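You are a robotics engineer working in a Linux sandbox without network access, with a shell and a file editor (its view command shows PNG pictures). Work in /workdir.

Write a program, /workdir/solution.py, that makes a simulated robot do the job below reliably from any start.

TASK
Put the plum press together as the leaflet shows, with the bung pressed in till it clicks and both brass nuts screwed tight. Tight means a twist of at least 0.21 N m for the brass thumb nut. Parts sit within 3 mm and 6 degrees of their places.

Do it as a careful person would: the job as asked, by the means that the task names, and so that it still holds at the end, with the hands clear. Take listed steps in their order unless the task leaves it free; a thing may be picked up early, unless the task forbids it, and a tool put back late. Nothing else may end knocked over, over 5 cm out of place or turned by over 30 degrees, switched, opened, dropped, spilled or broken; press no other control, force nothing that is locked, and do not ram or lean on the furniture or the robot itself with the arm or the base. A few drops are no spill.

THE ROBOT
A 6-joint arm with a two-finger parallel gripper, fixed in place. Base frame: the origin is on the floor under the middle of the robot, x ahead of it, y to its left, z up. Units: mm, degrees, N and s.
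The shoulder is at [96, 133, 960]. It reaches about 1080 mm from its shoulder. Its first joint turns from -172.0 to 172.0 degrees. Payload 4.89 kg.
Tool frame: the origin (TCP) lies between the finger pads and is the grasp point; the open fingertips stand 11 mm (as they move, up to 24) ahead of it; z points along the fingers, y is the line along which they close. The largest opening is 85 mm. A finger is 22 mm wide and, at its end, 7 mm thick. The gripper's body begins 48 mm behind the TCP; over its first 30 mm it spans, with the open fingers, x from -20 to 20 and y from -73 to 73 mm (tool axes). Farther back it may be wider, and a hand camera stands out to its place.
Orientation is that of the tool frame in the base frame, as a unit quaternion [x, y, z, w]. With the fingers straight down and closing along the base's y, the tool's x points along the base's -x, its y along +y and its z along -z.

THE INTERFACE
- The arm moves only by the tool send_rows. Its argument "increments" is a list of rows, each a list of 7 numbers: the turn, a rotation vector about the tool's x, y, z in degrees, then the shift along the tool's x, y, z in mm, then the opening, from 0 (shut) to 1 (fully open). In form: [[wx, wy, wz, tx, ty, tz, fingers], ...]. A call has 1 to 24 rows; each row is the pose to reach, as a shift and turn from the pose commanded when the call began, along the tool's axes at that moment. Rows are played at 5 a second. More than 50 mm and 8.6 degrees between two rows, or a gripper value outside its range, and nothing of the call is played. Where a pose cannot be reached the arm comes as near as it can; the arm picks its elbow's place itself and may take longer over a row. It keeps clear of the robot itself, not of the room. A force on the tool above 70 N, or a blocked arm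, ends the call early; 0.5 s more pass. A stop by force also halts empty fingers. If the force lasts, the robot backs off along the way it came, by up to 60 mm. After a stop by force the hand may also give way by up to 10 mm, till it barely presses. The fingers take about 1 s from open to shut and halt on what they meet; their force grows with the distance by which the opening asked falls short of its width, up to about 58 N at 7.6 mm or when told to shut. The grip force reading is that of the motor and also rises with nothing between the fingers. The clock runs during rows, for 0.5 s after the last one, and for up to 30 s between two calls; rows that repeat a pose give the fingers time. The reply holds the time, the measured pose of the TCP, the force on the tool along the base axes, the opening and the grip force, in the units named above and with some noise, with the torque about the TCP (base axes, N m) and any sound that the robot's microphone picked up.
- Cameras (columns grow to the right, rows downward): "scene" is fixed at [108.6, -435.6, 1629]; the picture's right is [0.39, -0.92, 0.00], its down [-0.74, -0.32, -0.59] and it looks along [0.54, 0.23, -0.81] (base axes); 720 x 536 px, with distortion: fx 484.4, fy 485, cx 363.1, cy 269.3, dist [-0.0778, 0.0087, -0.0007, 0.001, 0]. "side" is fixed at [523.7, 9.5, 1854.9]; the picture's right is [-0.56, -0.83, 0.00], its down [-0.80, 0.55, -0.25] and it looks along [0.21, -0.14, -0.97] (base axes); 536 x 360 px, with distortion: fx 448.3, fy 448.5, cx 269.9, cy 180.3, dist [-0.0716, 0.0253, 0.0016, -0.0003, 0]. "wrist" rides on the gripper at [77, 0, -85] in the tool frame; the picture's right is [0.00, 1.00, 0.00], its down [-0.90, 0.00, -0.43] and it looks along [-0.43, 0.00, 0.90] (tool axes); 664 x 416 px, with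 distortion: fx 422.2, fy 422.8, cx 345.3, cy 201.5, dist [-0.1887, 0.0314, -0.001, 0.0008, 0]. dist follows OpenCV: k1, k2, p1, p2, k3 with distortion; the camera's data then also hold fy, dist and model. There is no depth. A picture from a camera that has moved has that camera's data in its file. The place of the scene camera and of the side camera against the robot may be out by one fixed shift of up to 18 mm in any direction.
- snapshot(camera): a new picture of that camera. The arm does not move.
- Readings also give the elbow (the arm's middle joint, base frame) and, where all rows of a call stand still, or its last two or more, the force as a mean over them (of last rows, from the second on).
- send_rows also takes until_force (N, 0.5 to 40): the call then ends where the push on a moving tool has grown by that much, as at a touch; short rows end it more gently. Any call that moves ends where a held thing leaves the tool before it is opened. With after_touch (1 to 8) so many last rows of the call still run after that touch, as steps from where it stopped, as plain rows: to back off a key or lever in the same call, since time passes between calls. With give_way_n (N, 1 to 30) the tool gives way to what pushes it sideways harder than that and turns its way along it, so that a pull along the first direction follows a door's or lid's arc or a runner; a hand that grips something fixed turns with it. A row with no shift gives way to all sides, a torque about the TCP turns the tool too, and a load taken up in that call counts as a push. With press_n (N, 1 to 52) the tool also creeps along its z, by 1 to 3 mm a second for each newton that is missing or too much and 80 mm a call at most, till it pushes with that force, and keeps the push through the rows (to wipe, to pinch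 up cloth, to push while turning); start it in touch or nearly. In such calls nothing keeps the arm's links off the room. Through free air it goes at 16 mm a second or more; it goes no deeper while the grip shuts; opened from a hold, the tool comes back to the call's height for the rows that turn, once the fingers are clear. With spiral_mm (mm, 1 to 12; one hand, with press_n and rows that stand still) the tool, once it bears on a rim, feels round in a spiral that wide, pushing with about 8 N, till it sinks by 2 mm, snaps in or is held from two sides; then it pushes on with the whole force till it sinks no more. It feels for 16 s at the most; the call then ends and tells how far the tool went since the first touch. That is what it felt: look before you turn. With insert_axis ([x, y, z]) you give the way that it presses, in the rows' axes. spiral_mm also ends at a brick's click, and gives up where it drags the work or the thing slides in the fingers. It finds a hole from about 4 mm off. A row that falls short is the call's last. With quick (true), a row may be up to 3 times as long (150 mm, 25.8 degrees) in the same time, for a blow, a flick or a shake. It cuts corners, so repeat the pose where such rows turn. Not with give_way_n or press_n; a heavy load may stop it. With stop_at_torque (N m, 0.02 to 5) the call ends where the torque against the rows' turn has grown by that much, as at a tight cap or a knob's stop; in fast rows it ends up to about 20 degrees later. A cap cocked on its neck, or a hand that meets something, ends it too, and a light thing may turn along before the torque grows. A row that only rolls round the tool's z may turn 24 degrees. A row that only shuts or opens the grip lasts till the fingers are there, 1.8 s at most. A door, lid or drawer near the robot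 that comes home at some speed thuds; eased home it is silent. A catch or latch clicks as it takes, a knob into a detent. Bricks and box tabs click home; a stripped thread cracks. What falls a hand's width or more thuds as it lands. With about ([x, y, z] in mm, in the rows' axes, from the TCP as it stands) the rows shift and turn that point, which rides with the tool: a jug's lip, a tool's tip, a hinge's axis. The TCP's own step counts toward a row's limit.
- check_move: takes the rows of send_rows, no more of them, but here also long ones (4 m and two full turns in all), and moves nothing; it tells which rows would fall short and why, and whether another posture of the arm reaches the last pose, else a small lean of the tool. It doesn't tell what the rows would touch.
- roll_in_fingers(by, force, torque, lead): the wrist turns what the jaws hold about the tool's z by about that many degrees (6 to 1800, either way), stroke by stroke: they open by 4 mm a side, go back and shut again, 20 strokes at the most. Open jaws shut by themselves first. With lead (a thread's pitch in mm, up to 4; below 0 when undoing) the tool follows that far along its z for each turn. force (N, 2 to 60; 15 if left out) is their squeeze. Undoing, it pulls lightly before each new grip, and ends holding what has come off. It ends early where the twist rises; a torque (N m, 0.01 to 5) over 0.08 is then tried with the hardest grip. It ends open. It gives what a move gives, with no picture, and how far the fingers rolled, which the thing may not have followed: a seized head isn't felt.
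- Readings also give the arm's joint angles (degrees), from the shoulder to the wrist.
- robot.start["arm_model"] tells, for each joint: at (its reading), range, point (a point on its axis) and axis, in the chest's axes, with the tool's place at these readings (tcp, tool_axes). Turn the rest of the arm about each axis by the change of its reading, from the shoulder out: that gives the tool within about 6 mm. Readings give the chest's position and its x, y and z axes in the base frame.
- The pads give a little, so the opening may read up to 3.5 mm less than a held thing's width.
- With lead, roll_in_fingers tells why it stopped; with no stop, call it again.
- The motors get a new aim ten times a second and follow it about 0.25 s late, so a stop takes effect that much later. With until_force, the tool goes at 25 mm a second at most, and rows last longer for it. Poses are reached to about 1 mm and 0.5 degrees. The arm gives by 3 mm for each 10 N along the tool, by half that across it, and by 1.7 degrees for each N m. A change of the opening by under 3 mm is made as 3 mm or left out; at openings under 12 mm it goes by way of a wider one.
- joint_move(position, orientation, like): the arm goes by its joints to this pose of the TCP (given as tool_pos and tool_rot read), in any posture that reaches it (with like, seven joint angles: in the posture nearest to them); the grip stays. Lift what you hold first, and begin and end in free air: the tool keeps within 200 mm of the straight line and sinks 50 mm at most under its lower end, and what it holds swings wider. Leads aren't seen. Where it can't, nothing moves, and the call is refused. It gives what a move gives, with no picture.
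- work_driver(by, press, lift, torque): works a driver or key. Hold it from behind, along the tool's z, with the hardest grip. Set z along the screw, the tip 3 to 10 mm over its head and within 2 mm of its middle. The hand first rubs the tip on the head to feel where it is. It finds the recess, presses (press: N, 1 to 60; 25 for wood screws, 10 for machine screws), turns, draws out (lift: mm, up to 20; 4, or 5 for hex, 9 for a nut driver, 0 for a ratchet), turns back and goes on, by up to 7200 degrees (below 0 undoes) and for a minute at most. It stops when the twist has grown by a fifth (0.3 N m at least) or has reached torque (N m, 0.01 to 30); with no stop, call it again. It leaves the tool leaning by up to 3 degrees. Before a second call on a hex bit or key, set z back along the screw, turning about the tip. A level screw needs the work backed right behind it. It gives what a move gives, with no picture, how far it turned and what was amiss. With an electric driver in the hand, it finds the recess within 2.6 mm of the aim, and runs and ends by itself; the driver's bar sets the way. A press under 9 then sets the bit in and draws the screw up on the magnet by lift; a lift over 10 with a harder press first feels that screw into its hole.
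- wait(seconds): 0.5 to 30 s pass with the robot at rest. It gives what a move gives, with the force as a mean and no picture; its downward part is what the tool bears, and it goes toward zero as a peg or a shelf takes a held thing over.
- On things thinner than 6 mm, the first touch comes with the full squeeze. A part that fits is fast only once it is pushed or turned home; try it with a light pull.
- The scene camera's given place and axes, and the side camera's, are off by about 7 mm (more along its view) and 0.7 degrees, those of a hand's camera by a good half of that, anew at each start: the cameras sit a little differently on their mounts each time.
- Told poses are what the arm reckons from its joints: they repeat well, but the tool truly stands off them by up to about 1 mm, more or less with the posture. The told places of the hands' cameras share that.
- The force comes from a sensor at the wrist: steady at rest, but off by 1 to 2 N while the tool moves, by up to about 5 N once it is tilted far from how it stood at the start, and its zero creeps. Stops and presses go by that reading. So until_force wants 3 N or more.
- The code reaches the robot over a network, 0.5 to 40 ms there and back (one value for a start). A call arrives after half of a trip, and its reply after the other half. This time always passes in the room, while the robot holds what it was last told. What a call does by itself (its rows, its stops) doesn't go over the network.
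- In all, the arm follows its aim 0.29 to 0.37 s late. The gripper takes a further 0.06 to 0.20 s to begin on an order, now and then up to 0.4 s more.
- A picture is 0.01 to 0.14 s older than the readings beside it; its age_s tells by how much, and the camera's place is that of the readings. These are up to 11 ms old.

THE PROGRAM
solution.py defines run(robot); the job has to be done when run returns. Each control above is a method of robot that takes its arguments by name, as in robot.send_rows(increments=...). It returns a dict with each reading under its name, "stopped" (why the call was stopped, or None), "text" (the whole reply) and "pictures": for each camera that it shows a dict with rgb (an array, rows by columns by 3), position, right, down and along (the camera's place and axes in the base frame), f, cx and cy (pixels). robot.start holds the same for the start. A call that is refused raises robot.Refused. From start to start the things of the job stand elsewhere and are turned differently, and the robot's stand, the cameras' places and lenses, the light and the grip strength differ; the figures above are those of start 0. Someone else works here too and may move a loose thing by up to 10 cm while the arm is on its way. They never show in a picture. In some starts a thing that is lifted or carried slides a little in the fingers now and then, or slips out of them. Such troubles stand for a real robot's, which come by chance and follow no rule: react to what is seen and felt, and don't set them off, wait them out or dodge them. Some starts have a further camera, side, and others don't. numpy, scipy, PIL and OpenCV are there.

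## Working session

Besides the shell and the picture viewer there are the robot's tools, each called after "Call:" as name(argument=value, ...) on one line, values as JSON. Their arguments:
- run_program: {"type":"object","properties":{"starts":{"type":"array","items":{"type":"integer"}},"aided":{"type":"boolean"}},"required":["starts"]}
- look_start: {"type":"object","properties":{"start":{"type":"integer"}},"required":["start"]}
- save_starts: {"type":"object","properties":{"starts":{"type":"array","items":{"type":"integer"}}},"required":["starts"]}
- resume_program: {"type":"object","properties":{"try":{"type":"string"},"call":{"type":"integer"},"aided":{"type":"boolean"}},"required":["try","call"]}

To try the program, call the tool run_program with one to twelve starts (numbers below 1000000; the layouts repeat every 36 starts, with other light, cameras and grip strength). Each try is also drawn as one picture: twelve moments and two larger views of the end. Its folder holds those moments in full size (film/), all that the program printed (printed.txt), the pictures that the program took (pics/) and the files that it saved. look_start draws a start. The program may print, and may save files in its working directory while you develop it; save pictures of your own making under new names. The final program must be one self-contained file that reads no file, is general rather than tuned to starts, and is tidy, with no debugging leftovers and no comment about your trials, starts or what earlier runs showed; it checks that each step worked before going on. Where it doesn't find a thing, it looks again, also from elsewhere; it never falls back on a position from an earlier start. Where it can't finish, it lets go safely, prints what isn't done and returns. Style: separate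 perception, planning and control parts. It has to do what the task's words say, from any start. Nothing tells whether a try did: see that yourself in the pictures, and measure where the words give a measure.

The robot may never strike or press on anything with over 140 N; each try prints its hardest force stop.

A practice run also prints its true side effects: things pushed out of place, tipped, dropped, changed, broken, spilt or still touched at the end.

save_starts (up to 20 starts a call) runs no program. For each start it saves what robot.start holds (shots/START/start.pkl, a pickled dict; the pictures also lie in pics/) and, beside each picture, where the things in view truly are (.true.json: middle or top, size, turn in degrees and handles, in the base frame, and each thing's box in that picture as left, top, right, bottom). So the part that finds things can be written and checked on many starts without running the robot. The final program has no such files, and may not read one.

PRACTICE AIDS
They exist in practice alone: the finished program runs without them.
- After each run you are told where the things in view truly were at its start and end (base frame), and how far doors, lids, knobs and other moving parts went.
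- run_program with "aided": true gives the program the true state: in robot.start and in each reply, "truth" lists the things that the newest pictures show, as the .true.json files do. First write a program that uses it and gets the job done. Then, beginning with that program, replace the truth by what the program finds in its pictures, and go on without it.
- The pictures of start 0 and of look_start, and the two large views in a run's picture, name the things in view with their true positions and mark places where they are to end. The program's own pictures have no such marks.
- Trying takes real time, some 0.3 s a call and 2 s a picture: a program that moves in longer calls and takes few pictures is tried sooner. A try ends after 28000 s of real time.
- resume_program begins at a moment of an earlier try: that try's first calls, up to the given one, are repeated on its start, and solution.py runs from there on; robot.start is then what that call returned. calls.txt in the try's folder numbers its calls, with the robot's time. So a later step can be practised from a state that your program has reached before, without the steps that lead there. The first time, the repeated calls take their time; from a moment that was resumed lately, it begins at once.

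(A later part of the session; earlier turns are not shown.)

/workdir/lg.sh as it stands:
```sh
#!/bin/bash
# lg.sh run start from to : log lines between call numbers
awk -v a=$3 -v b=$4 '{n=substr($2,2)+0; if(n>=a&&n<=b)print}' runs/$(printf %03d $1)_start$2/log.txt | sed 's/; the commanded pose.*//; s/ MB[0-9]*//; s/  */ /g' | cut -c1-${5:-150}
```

```bash
cd /workdir; cat src/60_grasps.py src/55_room.py
```

```text
# ======================================================================
# Planning: how to take a part, and where to set it down to take it anew
# ======================================================================

HOVER = 40.0
REGRASP_COST = 2.5


@dataclass
class Grasps:
    """Tool poses in a part's frame, with the widths held and a cost for weakness."""
    tools: np.ndarray
    widths: np.ndarray
    costs: np.ndarray

    def __add__(self, other):
        return Grasps(*(np.concatenate([getattr(self, name), getattr(other, name)]) for name in vars(self)))

    def at(self, poses):
        return Grasps(np.concatenate([T @ self.tools for T in poses]),
                      np.tile(self.widths, len(poses)), np.tile(self.costs, len(poses)))


def pinches(centre, half_x, half_z, width, cost=0.0, angles=range(0, 360, 12)):
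    """Grasps that close along y on a flat or a line of the part, coming from all round. Angle 0 is from above."""
    spread = np.linspace(-1, 1, 7)
    patch = np.array([(u * half_x, 0, v * half_z) for u in spread for v in spread])
    tools, holds = [], []
    for angle in angles:
        hand = turn(EY, angle + 180)
        x, _, z = apply(inverse(hand), patch).T
        for aside, beyond in product((0, -5.5, 5.5), (4.5, 2, 0, -2, -4.5, -7, -10)):
            hold = np.mean(np.clip(np.minimum(12 - np.abs(x - aside), z.max() + beyond - z) / 4, 0, 1))
            tool = pose(centre) @ hand @ shift(aside, 0, z.max() + beyond - finger_reach(width))
            tools += [tool, tool @ turn(UP, 180)]
            holds += [hold - 0.01 * abs(aside)] * 2
    holds = np.array(holds) / max(holds)
    firm = holds > 0.15
    return Grasps(np.array(tools)[firm], np.full(firm.sum(), width), cost + 4 * (1 - holds[firm]) ** 2)


def corner_pinches(corner, width, cost):
    """Slanting grasps with the pads' corners at this point, for a part that lies with its -x side on the ground."""
    tools = np.array([pose(corner) @ turn(EY, angle + 180) @ shift(-11, 0, -finger_reach(width)) @ S
                      for angle in (42, 48, 54, 60, 66) for S in spins(180)])
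    return Grasps(tools, np.full(len(tools), width), np.full(len(tools), cost))


@lru_cache(maxsize=None)
def grasps_of(kind):
    downward = range(-108, 109, 12)
    if kind is Stave:
        across = (-105, -90, -75, 75, 90, 105)
        faces = pinches((0, 0, 76), 10, 7, 8.1, 0.0, range(-96, 97, 6)) + pinches((0, 0, 50), 10, 7, 8.1, 1.0, across)
        edges = (pinches((0, 0, 76), 3, 7, 22.0, 1.0, downward) + pinches((0, 0, 50), 3, 7, 22.0, 1.0, across)
                 + corner_pinches((-3, 0, 76), 22.0, 2.0).at(spins(180)))
        return (faces + edges.at([turn(UP, 90)])).at([np.eye(4), STAVE_FLIP])
    if kind is Bung:
        ends = pinches((0, 4.9, 0), 3, 3, 29.8, 1.0, range(0, 360, 30)).at([turn(EX, 90)])
        sides = pinches((0, 0, 12.5), 0, 6, 15.8, angles=range(-140, 141, 10))
        x, _, z = apply_each(np.linalg.inv(sides.tools), 1.6 * UP).T
        on_flange = (np.abs(x) < 13) & (z < finger_reach(15.8) + 2)
        sides.widths[on_flange] = 18.2
        sides.costs += on_flange + 2.5 * unit(apply_each(sides.tools, CAMERA_MOUNT[:3, 3]))[:, 2] ** 8
        return sides.at(spins(30, 180)) + ends
    if kind is Hoop:
        return pinches((0, 50.4, 12), 8, 4, 17.2, angles=range(-48, 49, 6)).at(spins(15))
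    if kind is Piston:
        return (pinches((0, 0, 70), 0, 9, 22.0, angles=downward).at(spins(15, 180))
                + pinches((0, 0, 50), 0, 9, 22.0, 1.0, range(-72, 73, 12)).at(spins(30, 180)))
    if kind is Yoke:
        tip = pinches((0, 0, 71.5), 3, 4.5, 7.8, angles=downward)
        lower = pinches((0, 0, 18), 0, 4, 22.8, 2.0, downward) + pinches((0, 0, 42), 0, 9, 11.4, 1.5, downward)
        return (tip + lower).at([turn(UP, 90)]) + tip
    if kind is Handle:
        hub = pinches((0, 0, 2), 0, 4.5, 23.9, angles=range(-48, 49, 12))
        crown = pinches((0, 0, 6.3), 0, 1.5, 23.9, 5.0, [0]).at([turn(UP, 90)])
        grip = pinches((48, 0, 0), 12, 0, 15.2, 1.5, (-20, 0, 20)).at(spins(180))
        faces = pinches((0, 0, 7), 4, 3, 15.6, 1.5, range(-36, 37, 12))
        return ((hub + crown).at([np.eye(4), turn(EX, 180)]) + faces.at([turn(EX, 90), turn(EX, -90)])
                + grip.at([turn(EX, roll) for roll in range(0, 360, 15)]))
    return pinches((0, 0, 2.5), 2.5, 4.5, 28.3, angles=range(0, 360, 15)).at(spins(30, 180))


def free_spots(scene, room, thing, R):
    """On each board the best point for the part, turned by R: with room round it, near to it and in easy reach."""
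    shape, chosen = thing.kind.shape, []
    footprint = thinned((apply(R, shape.sketch) - apply(R, shape.middle))[:, :2], 9.0)
    in_the_way = room.coarse.data[room.coarse.data[:, 2] > TABLE + BOARD_TOP + 2]
    if shape.radius < 30:
        in_the_way = np.concatenate([in_the_way, [T[:3, 3] for T in scene.sockets(Stave) + scene.sockets(Bung)]])
    obstacles = cKDTree(thinned(in_the_way[:, :2], 4.0))
    for board in scene.all(Rack, Tray):
        half = board.kind.shape.triangles.max(axis=(0, 1))[:2] - np.abs(footprint @ board.pose[:2, :2]).max(axis=0) - 14
        spots = apply(board.pose, [(x, y, BOARD_TOP) for x, y in product(*(np.arange(-h, h + 1, 12) for h in half))])
        free = obstacles.query(spots[:, None, :2] + footprint, distance_upper_bound=40)[0].min(axis=1)
        merit = (np.minimum(free, 40) - 0.04 * np.linalg.norm(spots - thing.middle, axis=1)
                 - 0.3 * np.maximum(np.linalg.norm(spots - SHOULDER, axis=1) - 830, 0))
        if free.max() > 9:
            chosen.append(spots[np.argmax(np.where(free > 9, merit, -np.inf))])
    return chosen


def standing_on(shape, spot, R):
    """The pose in which the shape, turned by R, stands with its middle over the spot."""
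    T = moved(R, spot - apply(R, shape.middle))
    return raised(T, spot[2] - apply(T, shape.feet)[:, 2].min())


def rests_of(scene, room, thing):
    """Places for setting a part down: pairs of the pose in which it is let go and the one that it then takes."""
    kind, level = thing.kind, (np.eye(4),) * 2
    ways = {Bung: [(turn(EY, 94.5) @ S,) * 2 for S in spins(90)],
            Stave: [(turn(EX, 90) @ S,) * 2 for S in spins(90)],
            Yoke: [],
            Nut: [level, (turn(EY, 180),) * 2] + [(turn(EY, 90) @ S,) * 2 for S in spins(60)],
            Handle: [(turn(EX, roll),) * 2 for roll in range(0, 360, 90)]
            + [(turn(EX, roll + lean), turn(EX, roll)) for roll in (0, 180) for lean in (-44, 44)]}
    empty = [T for T in scene.sockets(kind) if kind is not Bung and room.coarse.query(apply(T, kind.shape.middle))[0] > 12]
    return ([(T @ L,) * 2 for T in empty for L in likenesses(kind)]
            + [tuple(standing_on(kind.shape, spot, S @ R) for R in way) for S in spins(30)
               for way in ways.get(kind, [level]) for spot in free_spots(scene, room, thing, S @ way[1])])


@dataclass
class Access:
    """How the open hand comes to a grasp or leaves it: its opening, and the direction away."""
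    cost: float
    opening: float = 0.0
    away: np.ndarray = None


def access(room, part, T, width):
    """The best way of the hand to the tool pose T round a part (its points in the tool frame)."""
    lift = (0, 10, 22, HOVER)
    if not all(room.leeway(raised(T, height), width) > 0.6 for height in lift):
        return Access(np.inf)
    best = Access(np.inf)
    for play, away in product((5.0, 2.5), (-T[:3, 2], UP)):
        opening, least = width + 2 * play, 4.0
        for distance in lift:
            own = box_distance(part - distance * away @ T[:3, :3], gripper_boxes(opening))
            least = min(least, room.leeway(moved(T, distance * away), opening), own + 2.5 if own > 0.4 else 0)
            if least < 0.6:
                break
        cost = 1.5 * (1 - least / 4) ** 2 + (0.5 if play < 5 else 0)
        if least >= 0.6 and cost < best.cost and reachable(moved(T, HOVER * away)):
            best = Access(cost, opening, away)
        if best.cost < 0.5:
            break
    return best


@dataclass
class Move:
    """Take a part by this grasp, and bring it to the target: one of the seats, or a rest on the way there."""
    grasp: np.ndarray
    width: float
    taking: Access
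    target: np.ndarray
    leaving: Access
    outcome: np.ndarray
    final: bool


def rough_costs(scene, T, grasps):
    """For each grasp of a part in this pose, the cost of the hand's pose, with no regard to obstacles."""
    tools = T @ grasps.tools
    lowest = (tools[:, 2, 3] + tools[:, 2, 2] * finger_reach(grasps.widths)
              - 11 * np.abs(tools[:, 2, 0]) - (grasps.widths / 2 + 9.7) * np.abs(tools[:, 2, 1]))
    possible = (lowest > scene.level(disc(T[:3, 3], 30, 30)).min() + 0.5) & (tools[:, 2, 2] < -0.3)
    costs = np.full(len(tools), np.inf, np.float32)
    costs[possible] = np.maximum(effort(tools[possible]), effort(raised(tools[possible], HOVER)))
    return costs


def aversion(tools, shunned):
    """For each tool pose, a cost for being like those that have failed."""
    apart = np.abs(tools - np.reshape(shunned, (-1, 1, 4, 4)))
    unlike = np.linalg.norm(apart[..., :3, 3], axis=2) / 8 + apart[..., :3, :3].max(axis=(2, 3)) / 0.4
    return 2 * np.exp(-unlike).sum(axis=0)


def cheapest_chain(costs, weakness, rest_count, direct):
    """The (grasp, station) pairs of the cheapest way from station 0 to a seat, by two rests at most.

    The stations are the part's pose, the rests as let go, the rests as they then lie, and the seats.
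    Unless direct is allowed, the way leads by a rest.
    """
    taking, (letting_go, lying, seating) = costs[:, 0], np.split(costs[:, 1:], [rest_count, 2 * rest_count], axis=1)
    to_seat = seating.min(axis=1) + 1.5 * weakness
    at_once = to_seat + (0 if direct else np.inf)
    ahead, levels = to_seat if rest_count else at_once, []
    for straight in (to_seat, at_once) if rest_count else ():
        from_rest = lying + (weakness + ahead)[:, None]
        by_rest = letting_go + from_rest.min(axis=0) + REGRASP_COST
        levels.append((straight, by_rest, from_rest))
        ahead = np.minimum(straight, by_rest.min(axis=1))
    grasp = int(np.argmin(taking + weakness + ahead))
    if not np.isfinite(taking[grasp] + ahead[grasp]):
        return None
    chain = [(grasp, 0)]
    for straight, by_rest, from_rest in reversed(levels):
        rest = int(np.argmin(by_rest[grasp]))
        if straight[grasp] <= by_rest[grasp, rest]:
            break
        chain += [(grasp, 1 + rest), (int(np.argmin(from_rest[:, rest])), 1 + rest_count + rest)]
        grasp = chain[-1][0]
    return chain + [(grasp, 1 + 2 * rest_count + int(np.argmin(seating[grasp])))]


def plan_move(scene, thing, shunned, direct, held=None):
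    """The first move of the best way to bring the thing to an open place, or None.

    shunned are tool poses that have failed. Unless direct is allowed, the part is first set down. held is the
    grasp and the width of a part that is in the hand already. Near rests are preferred, and far places, so that
    the ring of staves is closed from behind and little is carried over it.
    """
    kind, room = thing.kind, Room(scene, thing)
    rests = rests_of(scene, room, thing)
    seats = [T @ L for T in scene.open_places(kind) for L in likenesses(kind)]
    stations = [thing.pose] + [rest[0] for rest in rests] + [rest[1] for rest in rests] + seats
    grasps, first_seat = grasps_of(kind), 1 + 2 * len(rests)
    if held:
        grasps = grasps + Grasps(held[0][None], np.array([held[1]]), np.zeros(1))
    costs = np.column_stack([rough_costs(scene, T, grasps) for T in stations])
    middles = apply_each(np.array(stations), kind.shape.middle)
    distances = np.linalg.norm((middles - thing.middle)[:, :2], axis=1)
    used = sum(np.exp(-np.linalg.norm(middles - T[:3, 3], axis=1) / 50) for T in shunned)
    costs[:, 1:1 + len(rests)] += (0.008 * distances + used)[1:1 + len(rests)]
    costs[:, first_seat:] += 0.015 * (distances[first_seat:].max() - distances[first_seat:])
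    costs[:, 0] += aversion(thing.pose @ grasps.tools, shunned)
    checked = {}
    if held:
        costs[:-1, 0], costs[-1, 0] = np.inf, 0
        checked[len(costs) - 1, 0] = Access(0.0)
    while chain := cheapest_chain(costs, grasps.costs, len(rests), direct):
        for grasp, station in chain:
            if (grasp, station) not in checked:
                tool, width = grasps.tools[grasp], grasps.widths[grasp]
                checked[grasp, station] = access(room, apply(inverse(tool), kind.shape.cloud), stations[station] @ tool, width)
                costs[grasp, station] += checked[grasp, station].cost
                break
        else:
            (grasp, station), final = chain[1], len(chain) == 2
            return Move(grasps.tools[grasp], grasps.widths[grasp], checked[chain[0]], stations[station],
                        checked[chain[1]], stations[station if final else station + len(rests)], final)
    return None


def drag_ways(scene, room, thing):
    """Level shifts that take a part out into the open, the best first. They end among the boards, on the table."""
    points = apply(thing.pose, thing.kind.shape.sketch)
    walls = room.fine.data[room.fine.data[:, 2] > points[:, 2].min() + 2]
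    solid, plan = cKDTree(walls), cKDTree(thinned(walls[:, :2], 3.0))
    corners = np.concatenate([other.marks[:, :2] for other in scene.all(Pan, Rack, Tray)])
    safe = cv2.convexHull(corners.astype(np.float32))

    def rubbing(way):
        return np.mean(solid.query(points + way, distance_upper_bound=2)[0] < 2)

    def merit(way):
        length = np.linalg.norm(way)
        space = min(plan.query(points[:, :2] + way[:2])[0].min(), 60)
        inside = cv2.pointPolygonTest(safe, tuple(map(float, (thing.middle + way)[:2])), True)
        return (space - 0.2 * length + 3 * min(inside, 0)
                - 600 * max(rubbing(way * share / length) for share in steps(0, length, 4)))

    return sorted((length * heading(yaw) for yaw in range(0, 360, 15) for length in (25, 45, 70)), key=merit)[::-1]


def fingertip_poses(room, thing, shunned=()):
    """Poses in which the shut fingers' lowest edge lies on the part: the easiest and nearest to its middle first."""
    cloud = apply(thing.pose, thing.kind.shape.cloud)
    spots = np.vstack([thing.middle[:2], thinned(cloud[:, :2], 10.0)])
    spots = spots[cKDTree(cloud[:, :2]).query(spots)[0] < 3]
    spots = spots[np.argsort(np.linalg.norm(spots - thing.middle[:2], axis=1))[:24]]
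    tops = np.array([(*spot, cloud[np.linalg.norm(cloud[:, :2] - spot, axis=1) < 6, 2].max()) for spot in spots])
    tip = np.column_stack([rectangle(22, 14), np.full(4, finger_reach(0))])
    poses = []
    for z in [-UP] + [heading(yaw) * slope - UP for yaw in range(0, 360, 45) for slope in (0.3, 0.7)]:
        for roll in range(-150, 151, 30):
            R = rolled(thing.middle, z, roll)[:3, :3]
            lowest = np.average(tip @ R.T, axis=0, weights=np.exp(-(tip @ R[2] - (tip @ R[2]).min())))
            poses += [pose(top - lowest, R) for top in tops]
    poses, offsets = np.array(poses), np.linalg.norm(spots - thing.middle[:2], axis=1)
    costs = np.resize(offsets / 8, len(poses)) + effort(poses) + aversion(poses, shunned)
    return (T for T in poses[np.argsort(costs)[:np.isfinite(costs).sum()]]
            if all(room.leeway(raised(T, height), 0) > 2 for height in (0, 15, HOVER)))


def plan_drag(scene, thing, shunned):
    """For a part that cannot be grasped: a pose of the shut hand on it and a shift to slide it by, or None."""
    room = Room(scene, thing)
    for way, T in product(drag_ways(scene, room, thing)[:6], islice(fingertip_poses(room, thing, shunned), 20)):
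        path = leg(T, moved(T, way), 8.0) + [moved(T, way + HOVER * UP)]
        if all(reachable(P) and room.leeway(P, 0) > 2 for P in path):
            return T, way
    return None


def plan_push(scene, thing):
    """The pose of the shut hand on top of a part, for pressing it down."""
    for T in fingertip_poses(Room(scene, thing), thing):
        return T
    raise Setback(f"the {thing.kind.name}'s top is out of reach")


@dataclass
class Stroke:
    """How the hand turns a nut: round this point of its axis, in this attitude, by span degrees at a time."""
    home: np.ndarray
    attitude: np.ndarray
    span: float
    fast_step: float

    def tool(self, height, angle):
        """The tool's pose for the nut this high over its home, at this clockwise angle from the stroke's middle."""
        return raised(pose(self.home), height - 2.5) @ turn(UP, -angle) @ self.attitude @ shift(z=-finger_reach(28))

    def angle_of(self, T):
        return wrap(bearing(self.attitude[:3, 1]) - bearing(T[:3, 1]))

    def turned(self, T, angle):
        return pose(self.home) @ turn(UP, -angle) @ pose(-self.home) @ T


def plan_stroke(home):
    """The hand points straight down if it reaches so far; else it leans back, and turns in shorter strokes."""
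    for roll, lean, span, fast_step in ((-7.5, 0, 285, 22), (0, 7, 130, 8), (0, 13, 90, 8)):
        attitude = pose(rotation=(rolled(home, -UP, roll) @ turn(EY, -lean))[:3, :3])
        stroke = Stroke(home, attitude, span, fast_step)
        if all(reachable(stroke.tool(NUT_PROUD + 25, side * span / 2)) for side in (-1, 1)):
            return stroke
    raise Setback("a nut is out of reach")
# ======================================================================
# Planning: keeping clear of things
# ======================================================================

LINK_RADIUS = 52.0
ROUTE_CLEARANCE = 20.0


def box_distance(points, boxes):
    """The least distance of the points from the boxes, up to 30."""
    points = points[np.all((points > boxes[:, 0].min(axis=0) - 30) & (points < boxes[:, 1].max(axis=0) + 30), axis=1)]
    outside = np.maximum(np.maximum(boxes[:, 0] - points[:, None], points[:, None] - boxes[:, 1]), 0)
    return float(np.sqrt(np.min(dot(outside, outside), initial=900)))


def wrist_links(T):
    """The middles of balls that cover the arm's last links."""
    wrist, link, left = wrist_of(T[:3, 3], T[:3, 2])
    return np.array([wrist + WRIST_LINK * along * link - WRIST_OFFSET * across * left
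                     for along, across in ((0, 0), (0.5, 0), (1, 0), (1, 0.5), (1, 1))])


class Room:
    """The table and the things on it, but for one, as obstacles."""

    def __init__(self, scene, but=None):
        self.things = [thing for thing in scene.things if thing is not but]
        self.coarse = self.tree([apply(thing.pose, thing.kind.shape.sketch) for thing in self.things])

    @staticmethod
    def tree(clouds):
        points = np.concatenate([[[0, 0, TABLE + 2]], *clouds])
        return cKDTree(points[points[:, 2] > TABLE + 1], balanced_tree=False)

    @cached_property
    def fine(self):
        return self.tree([apply(thing.pose, thing.kind.shape.cloud) for thing in self.things if thing.kind is not Leaflet])

    def clearance(self, T, width, load=None):
        """How far the hand, the wrist and the load (points in the tool frame) keep from everything."""
        boxes, links = gripper_boxes(width), wrist_links(T)
        least = min(box_distance(apply(inverse(T), self.coarse.data), boxes) - 2,
                    apply(T, box_corners(boxes))[..., 2].min() - TABLE,
                    min(self.coarse.query(links)[0].min(), links[:, 2].min() - TABLE) - LINK_RADIUS)
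        if load is not None:
            points = apply(T, load)
            least = min(least, self.coarse.query(points, distance_upper_bound=30)[0].min() - 2, points[:, 2].min() - TABLE)
        return least

    def leeway(self, T, width):
        """The same for the hand at work: exact for the fingertips, with a margin for the rest."""
        boxes, links = gripper_boxes(width), wrist_links(T)
        heights = apply(T, box_corners(boxes))[..., 2] - TABLE
        near = self.fine.data[self.fine.query_ball_point(apply(T, [0, 0, 5]), width / 2 + 36)]
        return min(box_distance(apply(inverse(T), near), boxes[:6]), heights[:6].min(), heights[6:].min() - 3,
                   box_distance(apply(inverse(T), self.coarse.data), boxes[6:]) - 3,
                   min(self.coarse.query(links)[0].min(), links[:, 2].min() - TABLE) - LINK_RADIUS - 3)

    def is_free(self, A, B, width, load, need):
        poses = leg(A, B, 18.0)
        return reachable(np.array(poses)).all() and all(self.clearance(T, width, load) > need for T in poses)

    def route(self, A, B, width, load=None):
        """Waypoints from A to B: straight, or up, across and down. None if there is no way."""
        if self.is_free(A, B, width, load, ROUTE_CLEARANCE):
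            return [B]
        out_of_a, into_b = (min(self.clearance(T, width, load) - 3, 6) for T in (A, B))
        for height in np.arange(max(A[2, 3], B[2, 3]), TABLE + 450, 25):
            over_a, over_b = (within_reach(raised(T, height - T[2, 3])) for T in (A, B))
            if (self.is_free(over_a, over_b, width, load, ROUTE_CLEARANCE)
                    and self.is_free(A, over_a, width, load, out_of_a) and self.is_free(over_b, B, width, load, into_b)):
                return [over_a, over_b, B]
        return None

    def rise_over(self, points):
        """How far these points must rise to be above all that stands round them."""
        tops = self.coarse.data[cKDTree(points[:, :2]).query(self.coarse.data[:, :2], distance_upper_bound=25)[0] < 25, 2]
        return float(np.max(tops, initial=TABLE) - points[:, 2].min())


def viewpoints(scene, marks, distance, count, start, but=None, seen_from=()):
    """Tool poses from which the wrist camera sees the marks well, from different sides, none far from the last."""
    target, room = marks.mean(axis=0), Room(scene)
    cover = scene.cover(target, 20, but)
    poses = np.array([looking_at(target, yaw, pitch, distance) for yaw in range(0, 360, 20) for pitch in (86, 72, 58, 44, 32)])
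    poses = np.array([T for T in poses[np.isfinite(effort(poses))] if room.clearance(T, MAX_OPENING) > ROUTE_CLEARANCE + 5])
    if not len(poses):
        return []
    eyes = apply_each(poses, CAMERA_MOUNT[:3, 3])
    hidden = [np.mean(blocked(marks, eye, cover.triangles)) if cover else 0.0 for eye in eyes]
    costs, sights = 0.6 * effort(poses) + 4 * np.array(hidden), unit(eyes - target)
    chosen, earlier = [], [unit(eye - target) for eye in seen_from]
    for _ in range(count):
        sameness = sum(3 * np.exp((sights @ sight - 1) / 0.13) for sight in earlier)
        travel = np.abs(posture(poses)[1] - posture((chosen or [start])[-1])[1]) / 200
        best = int(np.argmin(costs + sameness + travel))
        chosen.append(poses[best])
        earlier.append(sights[best])
    return chosen
```

```bash
cd /workdir; cat src/75_survey.py src/40_scene.py
```

```text
# ======================================================================
# Control: looking for things
# ======================================================================


def ring_of_marks(centre, radius):
    return np.column_stack([circle(radius, 12) + centre[:2], np.full(12, TABLE + 20)])


def overview(target):
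    """A tool pose high over the table, with the target in view."""
    return within_reach(looking_at([*target[:2], TABLE + 40], bearing(target[:2] - SHOULDER[:2]), 68, 600))


class Surveyor:
    """Finds the things and enters them in the scene."""

    def __init__(self, pilot):
        self.pilot, self.arm, self.scene = pilot, pilot.arm, pilot.scene

    def survey(self):
        views = self.calibrate(self.find_pan())
        for kind in (Rack, Tray):
            self.find_board(kind, views)
        self.arm.table_tone = self.scene.table_tone(views)
        self.find_leaflet(views)
        missing, wide = [], {}
        for board in self.scene.all(Rack, Tray):
            wide[board] = self.pilot.look_round(ring_of_marks(board.middle, 150), 470, 4)
            missing += self.enter_load(board, views + wide[board])
        for board, seen in wide.items():
            missing += [kind for kind in LOOSE_PARTS[board.kind] if not self.seek(kind, seen, board.middle, 270)]
        for kind in missing:
            self.find_anywhere(kind)

    def find_pan(self):
        """Finds the pan roughly, starting where the fixed cameras suggest. Returns the view that showed it."""
        pictures = self.arm.robot.start["pictures"]
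        hints = [found.pose[:3, 3] for name in pictures if name != "wrist" for found in
                 self.scene.candidates(Pan, [View(pictures[name])], disc(SHOULDER, 1000, 14), 14, keep=4)[:1]]
        for target in hints + [SHOULDER + 650 * heading(yaw) for yaw in (0, -35, 35, -70, 70)]:
            for view in self.pilot.look_from([overview(target)]):
                for found in self.scene.candidates(Pan, [view], disc(target, 350, 6), 6)[:1]:
                    if found.score > Pan.score:
                        self.scene.add(Pan, found.pose)
                        return view
        raise Setback("the pan is not to be seen")

    def calibrate(self, first):
        """Views the pan from all round, to learn its pose and how the camera sits on the hand."""
        pan, views = self.scene.pan, [first]
        target, ahead = apply(pan.pose, (0, 0, 40)), bearing(pan.middle - SHOULDER)
        rounds = (((-75, 62, 320), (0, 42, 340), (75, 62, 320), (0, 85, 300)), ((-40, 75, 300), (40, 50, 340)))
        for sights, score in zip(rounds, (1.7 * Pan.score, 1.3 * Pan.score)):
            views += self.pilot.look_from([within_reach(looking_at(target, ahead + yaw, pitch, distance))
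                                           for yaw, pitch, distance in sights])
            found, mount = Fit(raised(pan.pose, TABLE - pan.pose[2, 3]), 0, 0), CAMERA_MOUNT
            for widest in (24, 14, 6):
                found, mount = calibrate(PAN, found.pose, views, mount, np.geomspace(widest, 1.5, 14))
            if found.score > score and len(views) > 3:
                pan.pose, self.arm.mount = found.pose, mount
                return views
        raise Setback("the pan's pictures do not agree")

    def find_board(self, kind, views):
        for yaw in (90, -90, 0, 180, None):
            found = self.scene.loaded_board(kind, views)
            if found.score > kind.score:
                self.scene.add(kind, found.pose)
                return
            if yaw is not None:
                ahead = bearing(self.scene.pan.middle - SHOULDER)
                views += self.pilot.look_from([overview(self.scene.pan.middle + 250 * heading(ahead + yaw))])
        raise Setback(f"the {kind.name} is not to be seen")

    def find_leaflet(self, views):
        """The leaflet stands beyond the kit, and is in the hand's way there."""
        pan, (rack, tray) = self.scene.pan, self.scene.all(Rack, Tray)
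        beyond = unit(np.cross(UP, rack.middle - tray.middle))
        beyond *= np.sign(beyond @ (pan.middle - SHOULDER))
        for yaw in (0, 35, -35):
            target = pan.pose[:3, 3] + 200 * heading(bearing(beyond) + yaw) + 100 * UP
            views += self.pilot.look_from([within_reach(looking_at(target, bearing(beyond) + yaw / 2, 50, 640))])
            spots = disc(pan.middle + 250 * beyond, 300, 13)
            for found in self.scene.candidates(Leaflet, views, spots[self.scene.ground(spots) == TABLE], 13)[:1]:
                if found.score > Leaflet.score:
                    self.scene.add(Leaflet, raised(found.pose, TABLE - found.pose[2, 3]))
                    return

    def enter_load(self, board, views):
        """Enters what stands in its place on the board. Returns the kinds that do not."""
        load = BOARD_LOADS[board.kind]
        shape = join([board.kind.shape] + [kind.shape.at(T) for kind, T in load])
        board.pose = fit(shape, board.pose, views, (5, 5, 0, 0, 0, 3), reaches=(6, 4, 2, 1.5), spacing=5).pose
        parts = [self.scene.add(kind, board.pose @ T) for kind, T in load]
        for part in parts:
            found = self.scene.check(part, views, (1.5, 1.5, 0.3, 1, 1, 2))
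            part.pose = found.pose
            if found.score < part.kind.score:
                self.scene.things.remove(part)
        return [part.kind for part in parts if part not in self.scene.things]

    def seek(self, kind, views, centre, radius, fallen=False):
        """Searches the views for a part, and has a close look at the likeliest places."""
        scene, step, tried = self.scene, 5 if kind.shape.radius < 30 else 7, []
        guesses = scene.hollows(kind, centre, radius) if fallen else scene.sockets(kind)
        for found in scene.candidates(kind, views, disc(centre, radius, step), step, guesses, 24, fallen):
            place = apply(found.pose, kind.shape.middle)
            if found.score < 0.4 * kind.score or len(tried) == 3:
                break
            if all(np.linalg.norm(place - other) > 25 for other in tried) and not scene.is_taken(kind, found.pose):
                tried.append(place)
                if thing := self.confirm(kind, found.pose, kind.score, fallen):
                    return thing
        return None

    def confirm(self, kind, guess, score, fallen):
        """Enters the part if close views show it near the guess."""
        scene, thing = self.scene, self.scene.add(kind, guess)
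        views = self.look_at(thing)
        scene.things.remove(thing)
        guesses = [guess] + scene.hollows(kind, guess[:3, 3], 30) * fallen
        fits = scene.candidates(kind, views, disc(thing.middle, 13, 3.2), 3.2, guesses, 16, fallen)
        if fallen and not (fits and fits[0].score > 1.7 * kind.score):
            guesses = [found.pose for found in fits[:3]]
            fits = scene.candidates(kind, views, disc(thing.middle, 70, 5), 5, guesses, 16, fallen)
        for found in fits:
            if min(found.score, found.merit / 0.7) > score and not scene.is_taken(kind, found.pose):
                return scene.add(kind, scene.settled(kind, found.pose))
        return None

    def find_anywhere(self, kind, last_seen=None):
        """Looks for a part round its last place, and then round the pan and the boards."""
        areas = [(thing.middle, 280) for thing in self.scene.all(Pan, Rack, Tray)]
        areas = ([] if last_seen is None else [(last_seen, 230)]) + areas
        eyes = [[] for _ in areas]
        for (centre, radius), seen_from in 3 * list(zip(areas, eyes)):
            views = self.pilot.look_round(ring_of_marks(centre, 0.6 * radius), 220 + radius, 4, seen_from=seen_from)
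            seen_from += [view.eye for view in views]
            for board in self.scene.all(Rack, Tray):
                self.scene.follow_board(board, views)
            if thing := self.seek(kind, views, centre, radius, fallen=True):
                return thing
        raise DeadEnd(f"a {kind.name} is not to be seen")

    def find_again(self, thing):
        """Enters a part anew that was set down, or is not where it was thought to be."""
        if thing in self.scene.things:
            self.scene.things.remove(thing)
        kind = thing.kind
        return self.confirm(kind, thing.pose, 1.25 * kind.score, True) or self.find_anywhere(kind, thing.middle)

    def review_press(self):
        """Whether the parts that nothing holds down are still in their places. The first that is not is entered."""
        views = self.find_pan_again()
        for kind, holder in ((Handle, None), (Yoke, Nut), (Hoop, None), (Stave, Hoop)):
            if not any(thing.fitted for thing in self.scene.all(holder)):
                for thing in self.scene.all(kind):
                    if thing.fitted and not self.shows(thing, views) and not self.shows(thing, self.look_at(thing)):
                        found = self.find_again(thing)
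                        if not agree(kind, found.pose, thing.pose):
                            return False
                        found.pose, found.fitted = thing.pose, True
        return True

    def follow_pan(self, view):
        """Makes sure from a view that the pan stands where it did, and finds it anew if not."""
        scene, pan = self.scene, self.scene.pan
        found = scene.check_pan([view], pan.pose)
        distance, angle = gap(found.pose, pan.pose)
        if found.score > Pan.score and distance < 2 and angle < 1.5:
            scene.move_pan(between(pan.pose, found.pose, 0.5))
        elif found.count > 100:
            self.find_pan_again()

    def find_pan_again(self):
        """Enters the pan anew. Returns the views that showed it."""
        scene, pan = self.scene, self.scene.pan
        views = self.pilot.look_round(ring_of_marks(pan.middle, 110), 420, 3, pan)
        found = scene.check_pan(views, pan.pose)
        if views and found.score < 1.4 * Pan.score:
            starts = search(scene.assembly(), disc(pan.middle, 130, 6), rotations(Pan, Pan.rests, 8), views,
                            lambda xy: np.full(np.shape(xy)[:-1], pan.pose[2, 3]), 4, 8)
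            found = max([found] + [scene.check_pan(views, T, (12, 9, 6, 4, 2.5, 1.5)) for T in starts],
                        key=lambda found: found.merit)
        if found.score < Pan.score:
            raise Setback("the pan is not to be seen")
        scene.move_pan(found.pose)
        return views

    def look_at(self, thing):
        return self.pilot.look_round(thing.marks, 170 + 1.6 * thing.kind.shape.radius, 3, thing)

    def measure_height(self, nut):
        """Enters how far down its post a nut has come."""
        home = np.append(nut.middle[:2], self.scene.pan.pose[2, 3] + NUT_HOME)
        if views := self.look_at(nut):
            trials = (fit(NUT, raised(pose(home), height), views, (1, 1, 2, 0, 0, 0)) for height in steps(-3, 9, 3))
            nut.pose = max(trials, key=lambda found: found.merit).pose

    def shows(self, thing, views):
        """Whether the views show the part in the pose entered for it."""
        found = self.scene.check(thing, views, (1, 1, 1, 1.5, 1.5, 1.5))
        return found.count > 60 and found.score > thing.kind.score and agree(thing.kind, found.pose, thing.pose)

    def is_seated(self, thing):
        return self.shows(thing, [self.arm.look()]) or self.shows(thing, self.look_at(thing))
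# ======================================================================
# Perception: the things on the table
# ======================================================================


PERCHES = (115, 250)


@dataclass(eq=False)
class Thing:
    kind: Kind
    pose: np.ndarray
    fitted: bool = False

    @property
    def middle(self):
        return apply(self.pose, self.kind.shape.middle)

    @property
    def marks(self):
        return apply(self.pose, self.kind.shape.feet)


def rotations(kind, lies, step):
    """The kind's rotations at these attitudes, so close that its points move by about step mm between them."""
    found = []
    for pitch, roll in lies:
        R = turn(EY, pitch) @ turn(EX, roll)
        span = kind.period if pitch == roll == 0 else 360
        arm = kind.shape.radius * (1 if kind.period else np.sin(np.radians(pitch)))
        count = max(1, int(np.radians(span) * arm / step))
        found += [(turn(UP, span * k / count) @ R)[:3, :3] for k in range(count)]
    return found


def jolted(shape, T):
    """Poses a little way off T in every direction, to shake a fit out of a false match."""
    sizes = np.repeat([min(shape.radius / 4, 12), 7], 3)
    return [T @ pose(shape.middle) @ twist(step) @ pose(-shape.middle) for step in (*np.diag(sizes), *np.diag(-sizes))]


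def ranked(fits):
    return sorted(fits, key=lambda found: -found.merit)


def agree(kind, A, B):
    """Whether two poses of a part are as good as the same."""
    if np.linalg.norm(apply(A - B, kind.shape.middle)) > 2.2:
        return False
    if kind.period:
        return any(gap(A, B @ L)[1] < 4.5 for L in likenesses(kind))
    return angle_between(A[:3, 2], B[:3, 2]) < 4.5


def levelled(kind, T):
    """The same pose of a round thing, with its y axis level."""
    return T if kind.period or not 2 < tilt_of(T) < 178 else frame(T[:3, 3], T[:3, 2], -UP)


class Scene:
    """All that has been found, and the ground that it stands on."""

    def __init__(self):
        self.things = []

    @property
    def pan(self):
        return self.all(Pan)[0]

    def all(self, *kinds):
        return [thing for thing in self.things if thing.kind in kinds]

    def add(self, kind, T):
        self.things.append(Thing(kind, levelled(kind, T)))
        return self.things[-1]

    def assembly(self):
        """The pan with what is fitted to it, in the pan's frame."""
        parts = [thing.kind.shape.at(inverse(self.pan.pose) @ thing.pose) for thing in self.things if thing.fitted]
        return join([PAN] + parts)

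    def move_pan(self, T):
        motion, self.pan.pose = T @ inverse(self.pan.pose), T
        for thing in self.things:
            if thing.fitted:
                thing.pose = motion @ thing.pose

    def check_pan(self, views, guess, reaches=(9, 6, 4, 2.5)):
        others = [thing.kind.shape.at(thing.pose) for thing in self.things if not thing.fitted and thing.kind is not Pan]
        return fit(self.assembly(), guess, views, (3, 3, 0, 0, 0, 2), join(others) if others else None, reaches, 4.0)

    def level(self, xy, inset=0.0):
        """The height of the table or the board at these points."""
        height = np.full(np.shape(xy)[:-1], TABLE)
        for board in self.all(Rack, Tray):
            local = (xy - board.pose[:2, 3]) @ board.pose[:2, :2]
            half = board.kind.shape.triangles.max(axis=(0, 1))[:2]
            height[np.all(np.abs(local) < half - inset, axis=-1)] = TABLE + BOARD_TOP
        return height

    def ground(self, xy):
        """The same, with the pan as something that a part may lie on."""
        height = self.level(xy)
        for pan, (radius, top) in product(self.all(Pan), ((70, SLOT_TOP), (36, SLOT_FLOOR))):
            height[np.linalg.norm(xy - pan.pose[:2, 3], axis=-1) < radius] = TABLE + top
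        return height

    def table_tone(self, views):
        """The colour of the bare table round the pan."""
        spots = disc(self.pan.middle, 200, 10)
        spots = spots[(self.level(spots, -8) == TABLE) & (np.linalg.norm(spots - self.pan.middle[:2], axis=1) > 120)]
        points = np.column_stack([spots, np.full(len(spots), TABLE)])
        return np.nanmedian(np.concatenate([view.values_at(view.tones(), points) for view in views]), axis=0)

    def tops(self, ceiling):
        """Like ground, but with all things up to this height over the table as something to lie on."""
        def cells(xy):
            return tuple(np.moveaxis(np.clip(np.asarray(xy) / 4 + 400, 0, 799).astype(int), -1, 0))

        points = np.concatenate([apply(thing.pose, thing.kind.shape.cloud) for thing in self.all(Pan, Tray, *PLACES)])
        points, heights = points[points[:, 2] < TABLE + ceiling], np.zeros((800, 800), np.float32)
        np.maximum.at(heights, cells(points[:, :2]), points[:, 2])
        return lambda xy: np.maximum(heights[cells(xy)], self.level(xy))

    def sockets(self, kind):
        """The poses in which a part of the kind is held by a board."""
        return [board.pose @ T for holder, T in HOLDERS.get(kind, ()) for board in self.all(holder)]

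    def open_places(self, kind):
        """The poses in the press that still wait for a part of the kind."""
        taken = [thing.middle for thing in self.all(kind) if thing.fitted]
        return [T for T in (self.pan.pose @ place for place in PLACES[kind])
                if all(np.linalg.norm(apply(T, kind.shape.middle) - middle) > 14 for middle in taken)]

    def hollows(self, kind, centre, radius):
        """The sockets and open places near a point: a falling part may drop into one."""
        places = [raised(T, BUNG_PROUD * (kind is Bung)) for T in self.open_places(kind)]
        return [T for T in self.sockets(kind) + places if np.linalg.norm((T[:3, 3] - centre)[:2]) < radius]

    def is_socketed(self, kind, T):
        return any(np.linalg.norm((S[:3, 3] - apply(T, kind.shape.middle))[:2]) < 20 for S in self.sockets(kind))

    def is_sunk(self, kind, T):
        """Whether the pose lies deeper in the table or a board than a part can."""
        feet = apply(T, kind.shape.feet)
        return np.max((TABLE if self.is_socketed(kind, T) else self.level(feet[:, :2], 4.0)) - feet[:, 2]) > 2.5

    def settled(self, kind, T):
        """The pose right by this one in which the part rests on the table or a board by itself, if there is one."""
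        middle, feet, tips = apply(T, kind.shape.middle), apply(T, kind.shape.feet), disc((0, 0), 4, 0.25)
        lifts = np.max(self.level(feet[:, :2]) - feet[:, 2] - np.radians(tips) @ (feet - middle)[:, :2].T, axis=1)
        best = np.argmin(lifts + 0.03 * np.linalg.norm(tips, axis=1))
        if abs(lifts[best]) > 2 or np.linalg.norm(tips[best]) > 3.5:
            return T
        return pose(middle) @ twist([0, 0, lifts[best], tips[best, 1], -tips[best, 0], 0]) @ pose(-middle) @ T

    def cover(self, place, radius, but=None):
        """The shapes round a place that may hide what is there."""
        near = [thing.kind.shape.at(raised(thing.pose, -1.2)) for thing in self.things if thing is not but
                and np.linalg.norm((thing.middle - place)[:2]) < radius + thing.kind.shape.radius + 120]
        return join(near) if near else None

    def is_taken(self, kind, T):
        """Whether something else has been found in that very place."""
        points = apply(T, kind.shape.sketch)
        near = [apply(thing.pose, thing.kind.shape.cloud) for thing in self.things
                if np.linalg.norm(thing.middle - points.mean(axis=0)) < thing.kind.shape.radius + kind.shape.radius]
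        near = np.concatenate([np.zeros((1, 3)), *near])
        near = near[near[:, 2] > self.level(near[:, :2]) + 2]
        return len(near) > 0 and np.mean(cKDTree(near, balanced_tree=False).query(points)[0] < 3) > 0.45

    def likely_poses(self, kind, views, spots, ground, turns, step, keep):
        """Rough poses of the kind on the ground at those of the spots that have its colour, and the pictures' scale."""
        marks = np.column_stack([spots, ground(spots) + min(kind.shape.middle[2], 20) + 8])
        scale = np.mean([view.focal[0] / np.linalg.norm(view.eye - marks.mean(axis=0)) for view in views])
        halo = int(scale * min(0.5 * kind.shape.radius, 25))
        shown = np.array([view.tinted(kind.tint, marks, halo) for view in views])
        spots = spots[np.nansum(shown, axis=0) > 0.45 * np.isfinite(shown).sum(axis=0)]
        return search(kind.shape, spots, turns, views, ground, int(max(3, round(0.62 * step * scale))), keep), scale

    def candidates(self, kind, views, spots, step, guesses=(), keep=12, fallen=False):
        """Fits of the kind round the guesses and the spots, the best first. What has fallen may lie on anything."""
        if not views:
            return []
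        if fallen:
            known = join(thing.kind.shape.at(thing.pose) for thing in self.things)
            views = [view.without_edges(known) for view in views]
        shape, lies = kind.shape, kind.rests + kind.falls * fallen
        turns, lower = rotations(kind, lies, 1.3 * step), self.ground
        starts, scale = self.likely_poses(kind, views, spots, lower, turns, step, keep)
        for ground in map(self.tops, PERCHES * fallen):
            under = spots[:, None] + disc((0, 0), 0.8 * shape.radius, shape.radius / 5)
            perched = spots[np.max(ground(under) - lower(under), axis=1) > 6]
            if len(perched):
                starts += self.likely_poses(kind, views, perched, ground, turns, step, keep // 2)[0]
            lower = ground
        slack = (10, 10, 0, 0, 0, 10) if len(lies) == 1 else (5, 5, 5, 15, 15, 15 if kind.period else 0)
        tolerance = max(3, round(0.62 * step * scale))
        reaches = (2.5 * tolerance, 1.6 * tolerance, tolerance, 3, 2, max(1.5, scale))

        def fit_from(T):
            cover = self.cover(T[:3, 3], shape.radius)
            found = fit(shape, T, views, slack, cover, reaches, 3 + shape.radius / 80)
            if kind in (Nut, Bung):
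                found.score *= 0.3 + colour_match(shape, kind.tint, found.pose, views, cover)
            if kind in (Stave, Piston):
                found.score *= min(colour_share(shape, kind.tint, found.pose, views, cover) / 0.65, 1)
            if kind in PLACES and self.is_sunk(kind, found.pose):
                found.score *= 0.75
            return found

        fits = ranked(map(fit_from, [*guesses, *starts]))
        while fallen and fits and fits[0].score > 0.5 * kind.score:
            best = fits[0]
            fits = ranked([*fits, *map(fit_from, jolted(shape, best.pose))])
            if fits[0].merit < 1.05 * best.merit:
                break
        return fits

    def loaded_board(self, kind, views):
        """The best fit of a board, with what it carries, beside the pan."""
        spots = disc(self.pan.middle, 430, 13)
        for thing in self.all(Pan, Rack, Tray):
            spots = spots[np.linalg.norm(spots - thing.pose[:2, 3], axis=1) > (170 if thing.kind is Pan else 220)]
        shape = join([kind.shape] + [part.shape.at(T) for part, T in BOARD_LOADS[kind]])
        return max((fit(shape, found.pose @ turn(UP, yaw), views, (5, 5, 0, 0, 0, 3), reaches=(5, 3, 2, 1.5), spacing=5)
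                    for found in self.candidates(kind, views, spots, 13)[:8]
                    for yaw in range(0, 360, kind.period)), key=lambda found: found.merit, default=Fit(None, 0, 0))

    def follow_board(self, board, views):
        """If the views show a board to have moved, it is entered anew, with what rides on it."""
        kind, before = board.kind, board.pose
        known = self.check(board, views, (2, 2, 0, 0, 0, 1))
        if known.count < 300 or known.score > 1.4 * kind.score:
            return
        self.things.remove(board)
        fits = self.candidates(kind, views, disc(board.middle, 130, 8), 8)
        self.things.append(board)
        if fits and fits[0].score > max(kind.score, 1.3 * known.score):
            turned = yaw_of(inverse(before) @ fits[0].pose)
            board.pose = fits[0].pose @ turn(UP, wrap(turned, kind.period) - turned)
            half = kind.shape.triangles.max(axis=(0, 1))[:2]
            for thing in self.all(*PLACES):
                if not thing.fitted and np.all(np.abs(apply(inverse(before), thing.middle)[:2]) < half):
                    thing.pose = board.pose @ inverse(before) @ thing.pose

    def check(self, thing, views, slack=(2, 2, 0.2, 0.3, 0.3, 3), cover=None):
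        """A fit of a known thing that may have slid a little."""
        covers = [shape for shape in (self.cover(thing.middle, thing.kind.shape.radius, thing), cover) if shape]
        return refit(thing.kind.shape, thing.pose, views, pose(thing.middle), slack, join(covers) if covers else None)


def held_pose(kind, in_tool, width, view, cover):
    """A fit of a part between the fingers, in the tool frame: it may have slid on the pads, or swung between them."""
    pads = view.tool @ shift(z=finger_reach(width) - 8)
    T = inverse(pads) @ view.tool @ in_tool
    fits = []
    swings = [sign * angle for angle in (4, 9, 15, 23, 33, 45, 58, 72, 86) for sign in (-1, 1)]
    for swing, slide in [*product([0], (0, 4, 9, 14)), *product(swings, [0])]:
        start = pads @ turn(EY, swing) @ shift(z=slide) @ T
        fits.append(refit(kind.shape, start, [view], pads, (0.8, 0.3, 0.8, 0.8, 1.2, 1.2), cover, (14, 9, 6, 4, 3)))
    best = max(fits, key=lambda found: found.merit * (1.35 if found is fits[0] else 1))
    return Fit(inverse(view.tool) @ best.pose, best.score, best.count)
```

```bash
cd /workdir; ./lg.sh 028 32 195 300 170 | head -120
```

```text
./lg.sh: line 3: printf: 028: invalid octal number
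awk: fatal: cannot open file `runs/002_start32/log.txt' for reading: No such file or directory
```

```bash
cd /workdir; ./lg.sh 28 32 195 300 170 | head -120
```

```text
 391.4 #195 check stave v 195 0.79 n63 [-0.5 0.3 0.2 1. 0.2 0.1]
 391.4 #195 PLAN stave [ 845. -135. 786.] t0 final [ 728. -334. 800.] w8 lean 0/0 acc 0.0/0.0 1s
 394.8 #197 check stave v 197 0.71 n83 [-0.9 -1. -0. 0. -0. 0.4]
 399.7 #200 grip w 7.9 F [ 0.4 -0.1 0.5]
 403.3 #203 ! None ['heard: thud']
 410.3 #204 grip w 0.0 F [ 0.2 0.4 -0.1]
 410.3 #204 PRINT DROP stave [ 734. -324. 975.] r50
 410.3 #204 PRINT Setback: dropped.
 420.2 #211 cand stave v 207,209,211 (0.79 n147 729.3 -321.3 774.8 y-93 t90) (0.72 n133 719.7 -320.8 774.9 y-93 t90) (0.67 n147 741.2 -321.8 774.8 y-93 t90) 7.4s
 420.2 #211 CONFIRM stave True d1 ([687.0, -320.0, 776.0], 90) 
 420.2 #211 PLAN stave none 8s
 420.2 #211 DRAG stave [ 687. -319. 775.] None 3s
 446.6 #217 pan v 213,215,217 0.53 n2342 [ 0.5 -0.1] -0.1
 446.6 #217 check stave v 213,215,217 0.64 n124 [ 0.3 0.1 -0.2 -0.1 0.4 -1. ]
 446.6 #217 check stave v 213,215,217 0.58 n113 [ 0.1 0.1 -0.2 0.4 -0.1 0.9]
 446.6 #217 check stave v 213,215,217 0.63 n98 [-0.1 -0.3 -0.3 0.3 0. 0.4]
 446.6 #217 check stave v 213,215,217 0.56 n105 [-0.1 0. -0.4 0.1 0.1 -0.5]
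 446.6 #217 check stave v 213,215,217 0.70 n101 [ 0.2 -0.1 -0.2 0.2 0. 0.3]
 446.6 #217 check stave v 213,215,217 0.66 n99 [-0. 0.1 -0.2 0.2 -0.3 -1.1]
 446.6 #217 PLAN stave none 7s
 446.6 #217 DRAG stave [ 687. -319. 775.] None 3s
 446.6 #217 PLAN stave [ 807. -174. 786.] t0 final [ 729. -334. 800.] w8 lean 0/0 acc 0.0/0.0 1s
 465.9 #221 check stave v 221 0.73 n82 [-0.9 -0.8 -0. 0.1 0. -0.1]
 470.9 #224 grip w 7.9 F [0.1 0.4 0.7]
 473.1 #226 ! None ['heard: thud']
 478.4 #227 grip w 0.0 F [ 0.4 0.7 -0.1]
 478.4 #227 PRINT DROP stave [ 767. -254. 975.] r104
 478.4 #227 PRINT Setback: dropped.
 489.2 #234 cand stave v 230,232,234 (0.06 n106 731.9 -278.2 864.3 y17 t22) (0.04 n88 758.8 -270.5 743.4 y99 t13) (0.02 n168 734.5 -310.3 867.6 y59 t56) 10.5s
 489.2 #234 cand stave v 230,232,234 (0.72 n71 737.4 -321.2 780.4 y-93 t90) (0.75 n65 728.3 -320.6 781.1 y-92 t90) (0.44 n98 752.1 -321.9 780.2 y-93 t90) 31.4s
 489.2 #234 CONFIRM stave True d167 ([808.0, -198.0, 760.0], 90) PHANTOM
 489.2 #234 PLAN stave none 8s
 489.2 #234 DRAG stave [ 694. -319. 784.] (array([24., 6., 0.]), 17) 0s
 521.2 #235 grip w 0.0 F [-0.2 0.8 0.8]
 546.6 #247 cand stave v 242,244,247 (0.31 n69 729.5 -320.1 781.1 y-92 t92) (0.21 n55 647.6 -316.0 783.8 y88 t87) (0.10 n131 739.5 -321.9 781.7 y-98 t86) 9.0s
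 546.6 #247 cand stave v 242,244,247 (0.23 n85 643.7 -316.7 781.3 y88 t92) (0.14 n155 729.1 -317.8 785.7 y-84 t94) (0.12 n100 677.7 -362.7 771.3 y170 t1) 21.2s
 546.6 #247 CONFIRM stave False d167 ([808.0, -198.0, 760.0], 90) 
 586.7 #255 check rack v 251,253,255 0.52 n761 [-0.3 0.4 -0. -0. -0. 0. ]
 586.7 #255 check tray v 251,253,255 0.48 n908 [-0.8 -2.3 -0. -0. 0. -0. ]
 586.7 #255 cand stave v 249,251,253,255 (0.45 n153 848.1 -203.5 766.7 y-96 t93) (0.41 n159 764.3 -192.9 766.2 y83 t93) (0.35 n156 848.7 -204.9 758.3 y-99 t89) 65.6s
 625.5 #261 cand stave v 257,259,261 (0.57 n269 765.2 -191.8 758.3 y82 t90) (0.56 n266 849.2 -203.9 758.6 y-98 t90) (0.35 n269 757.3 -190.1 759.6 y82 t89) 3.5s
 625.5 #261 CONFIRM stave True d1 ([808.0, -198.0, 760.0], 90) 
 625.5 #261 PLAN stave none 4s
 625.5 #261 DRAG stave [ 687. -319. 775.] None 3s
 646.2 #267 pan v 263,265,267 0.51 n2311 [-0. 0.2] 0.1
 646.2 #267 check stave v 263,265,267 0.59 n119 [ 0.5 -0.2 -0.1 -0.2 0.1 -0.7]
 646.2 #267 check stave v 263,265,267 0.61 n99 [ 0.4 0. 0.1 0.4 -0.3 1. ]
 646.2 #267 check stave v 263,265,267 0.60 n101 [-0. -0. -1.3 0.2 -0.2 -0.3]
 646.2 #267 check stave v 263,265,267 0.57 n111 [ 0.1 0.2 -1.2 0.1 0.3 0. ]
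 646.2 #267 check stave v 263,265,267 0.67 n104 [-0.2 0.2 0.9 0. -0.1 -0.2]
 646.2 #267 check stave v 263,265,267 0.63 n96 [-0.1 0.1 0.2 0.6 -0.2 -0.8]
 646.2 #267 PLAN stave [ 807. -198. 760.] t90 rest [ 842. -192. 760.] w22 lean 0/0 acc 0.5/0.5 11s
 663.5 #270 check stave v 270 0.72 n158 [-0.9 0.6 -0.1 0. 0. 0.2]
 668.6 #273 grip w 22.1 F [0. 0.4 0.8]
 674.9 #276 held stave v 276 0.65 n128 [ 0.2 0.2 1.2 -0.1 0.5 -0. ] w22.1
 678.0 #279 held stave v 279 0.71 n128 [-0. -0. 0.1 0.1 -0. 0. ] w22.1
 680.5 #281 touch [ 0.8 -0.2 1.9] F [0.7 0.3 1. ]
 692.4 #290 cand stave v 286,288,290 (0.64 n291 842.9 -150.7 761.7 y-0 t90) (0.64 n293 842.2 -235.6 759.3 y180 t90) (0.51 n290 842.9 -141.1 761.7 y-0 t90) 3.5s
 692.4 #290 CONFIRM stave True d2 ([843.0, -193.0, 760.0], 90) 
 692.4 #290 PLAN stave none 1s
 692.4 #290 DRAG stave [ 843. -193. 762.] (array([24., -6., 0.]), 0) 0s
 699.0 #291 grip w 0.0 F [-0.2 0.6 0.5]
```

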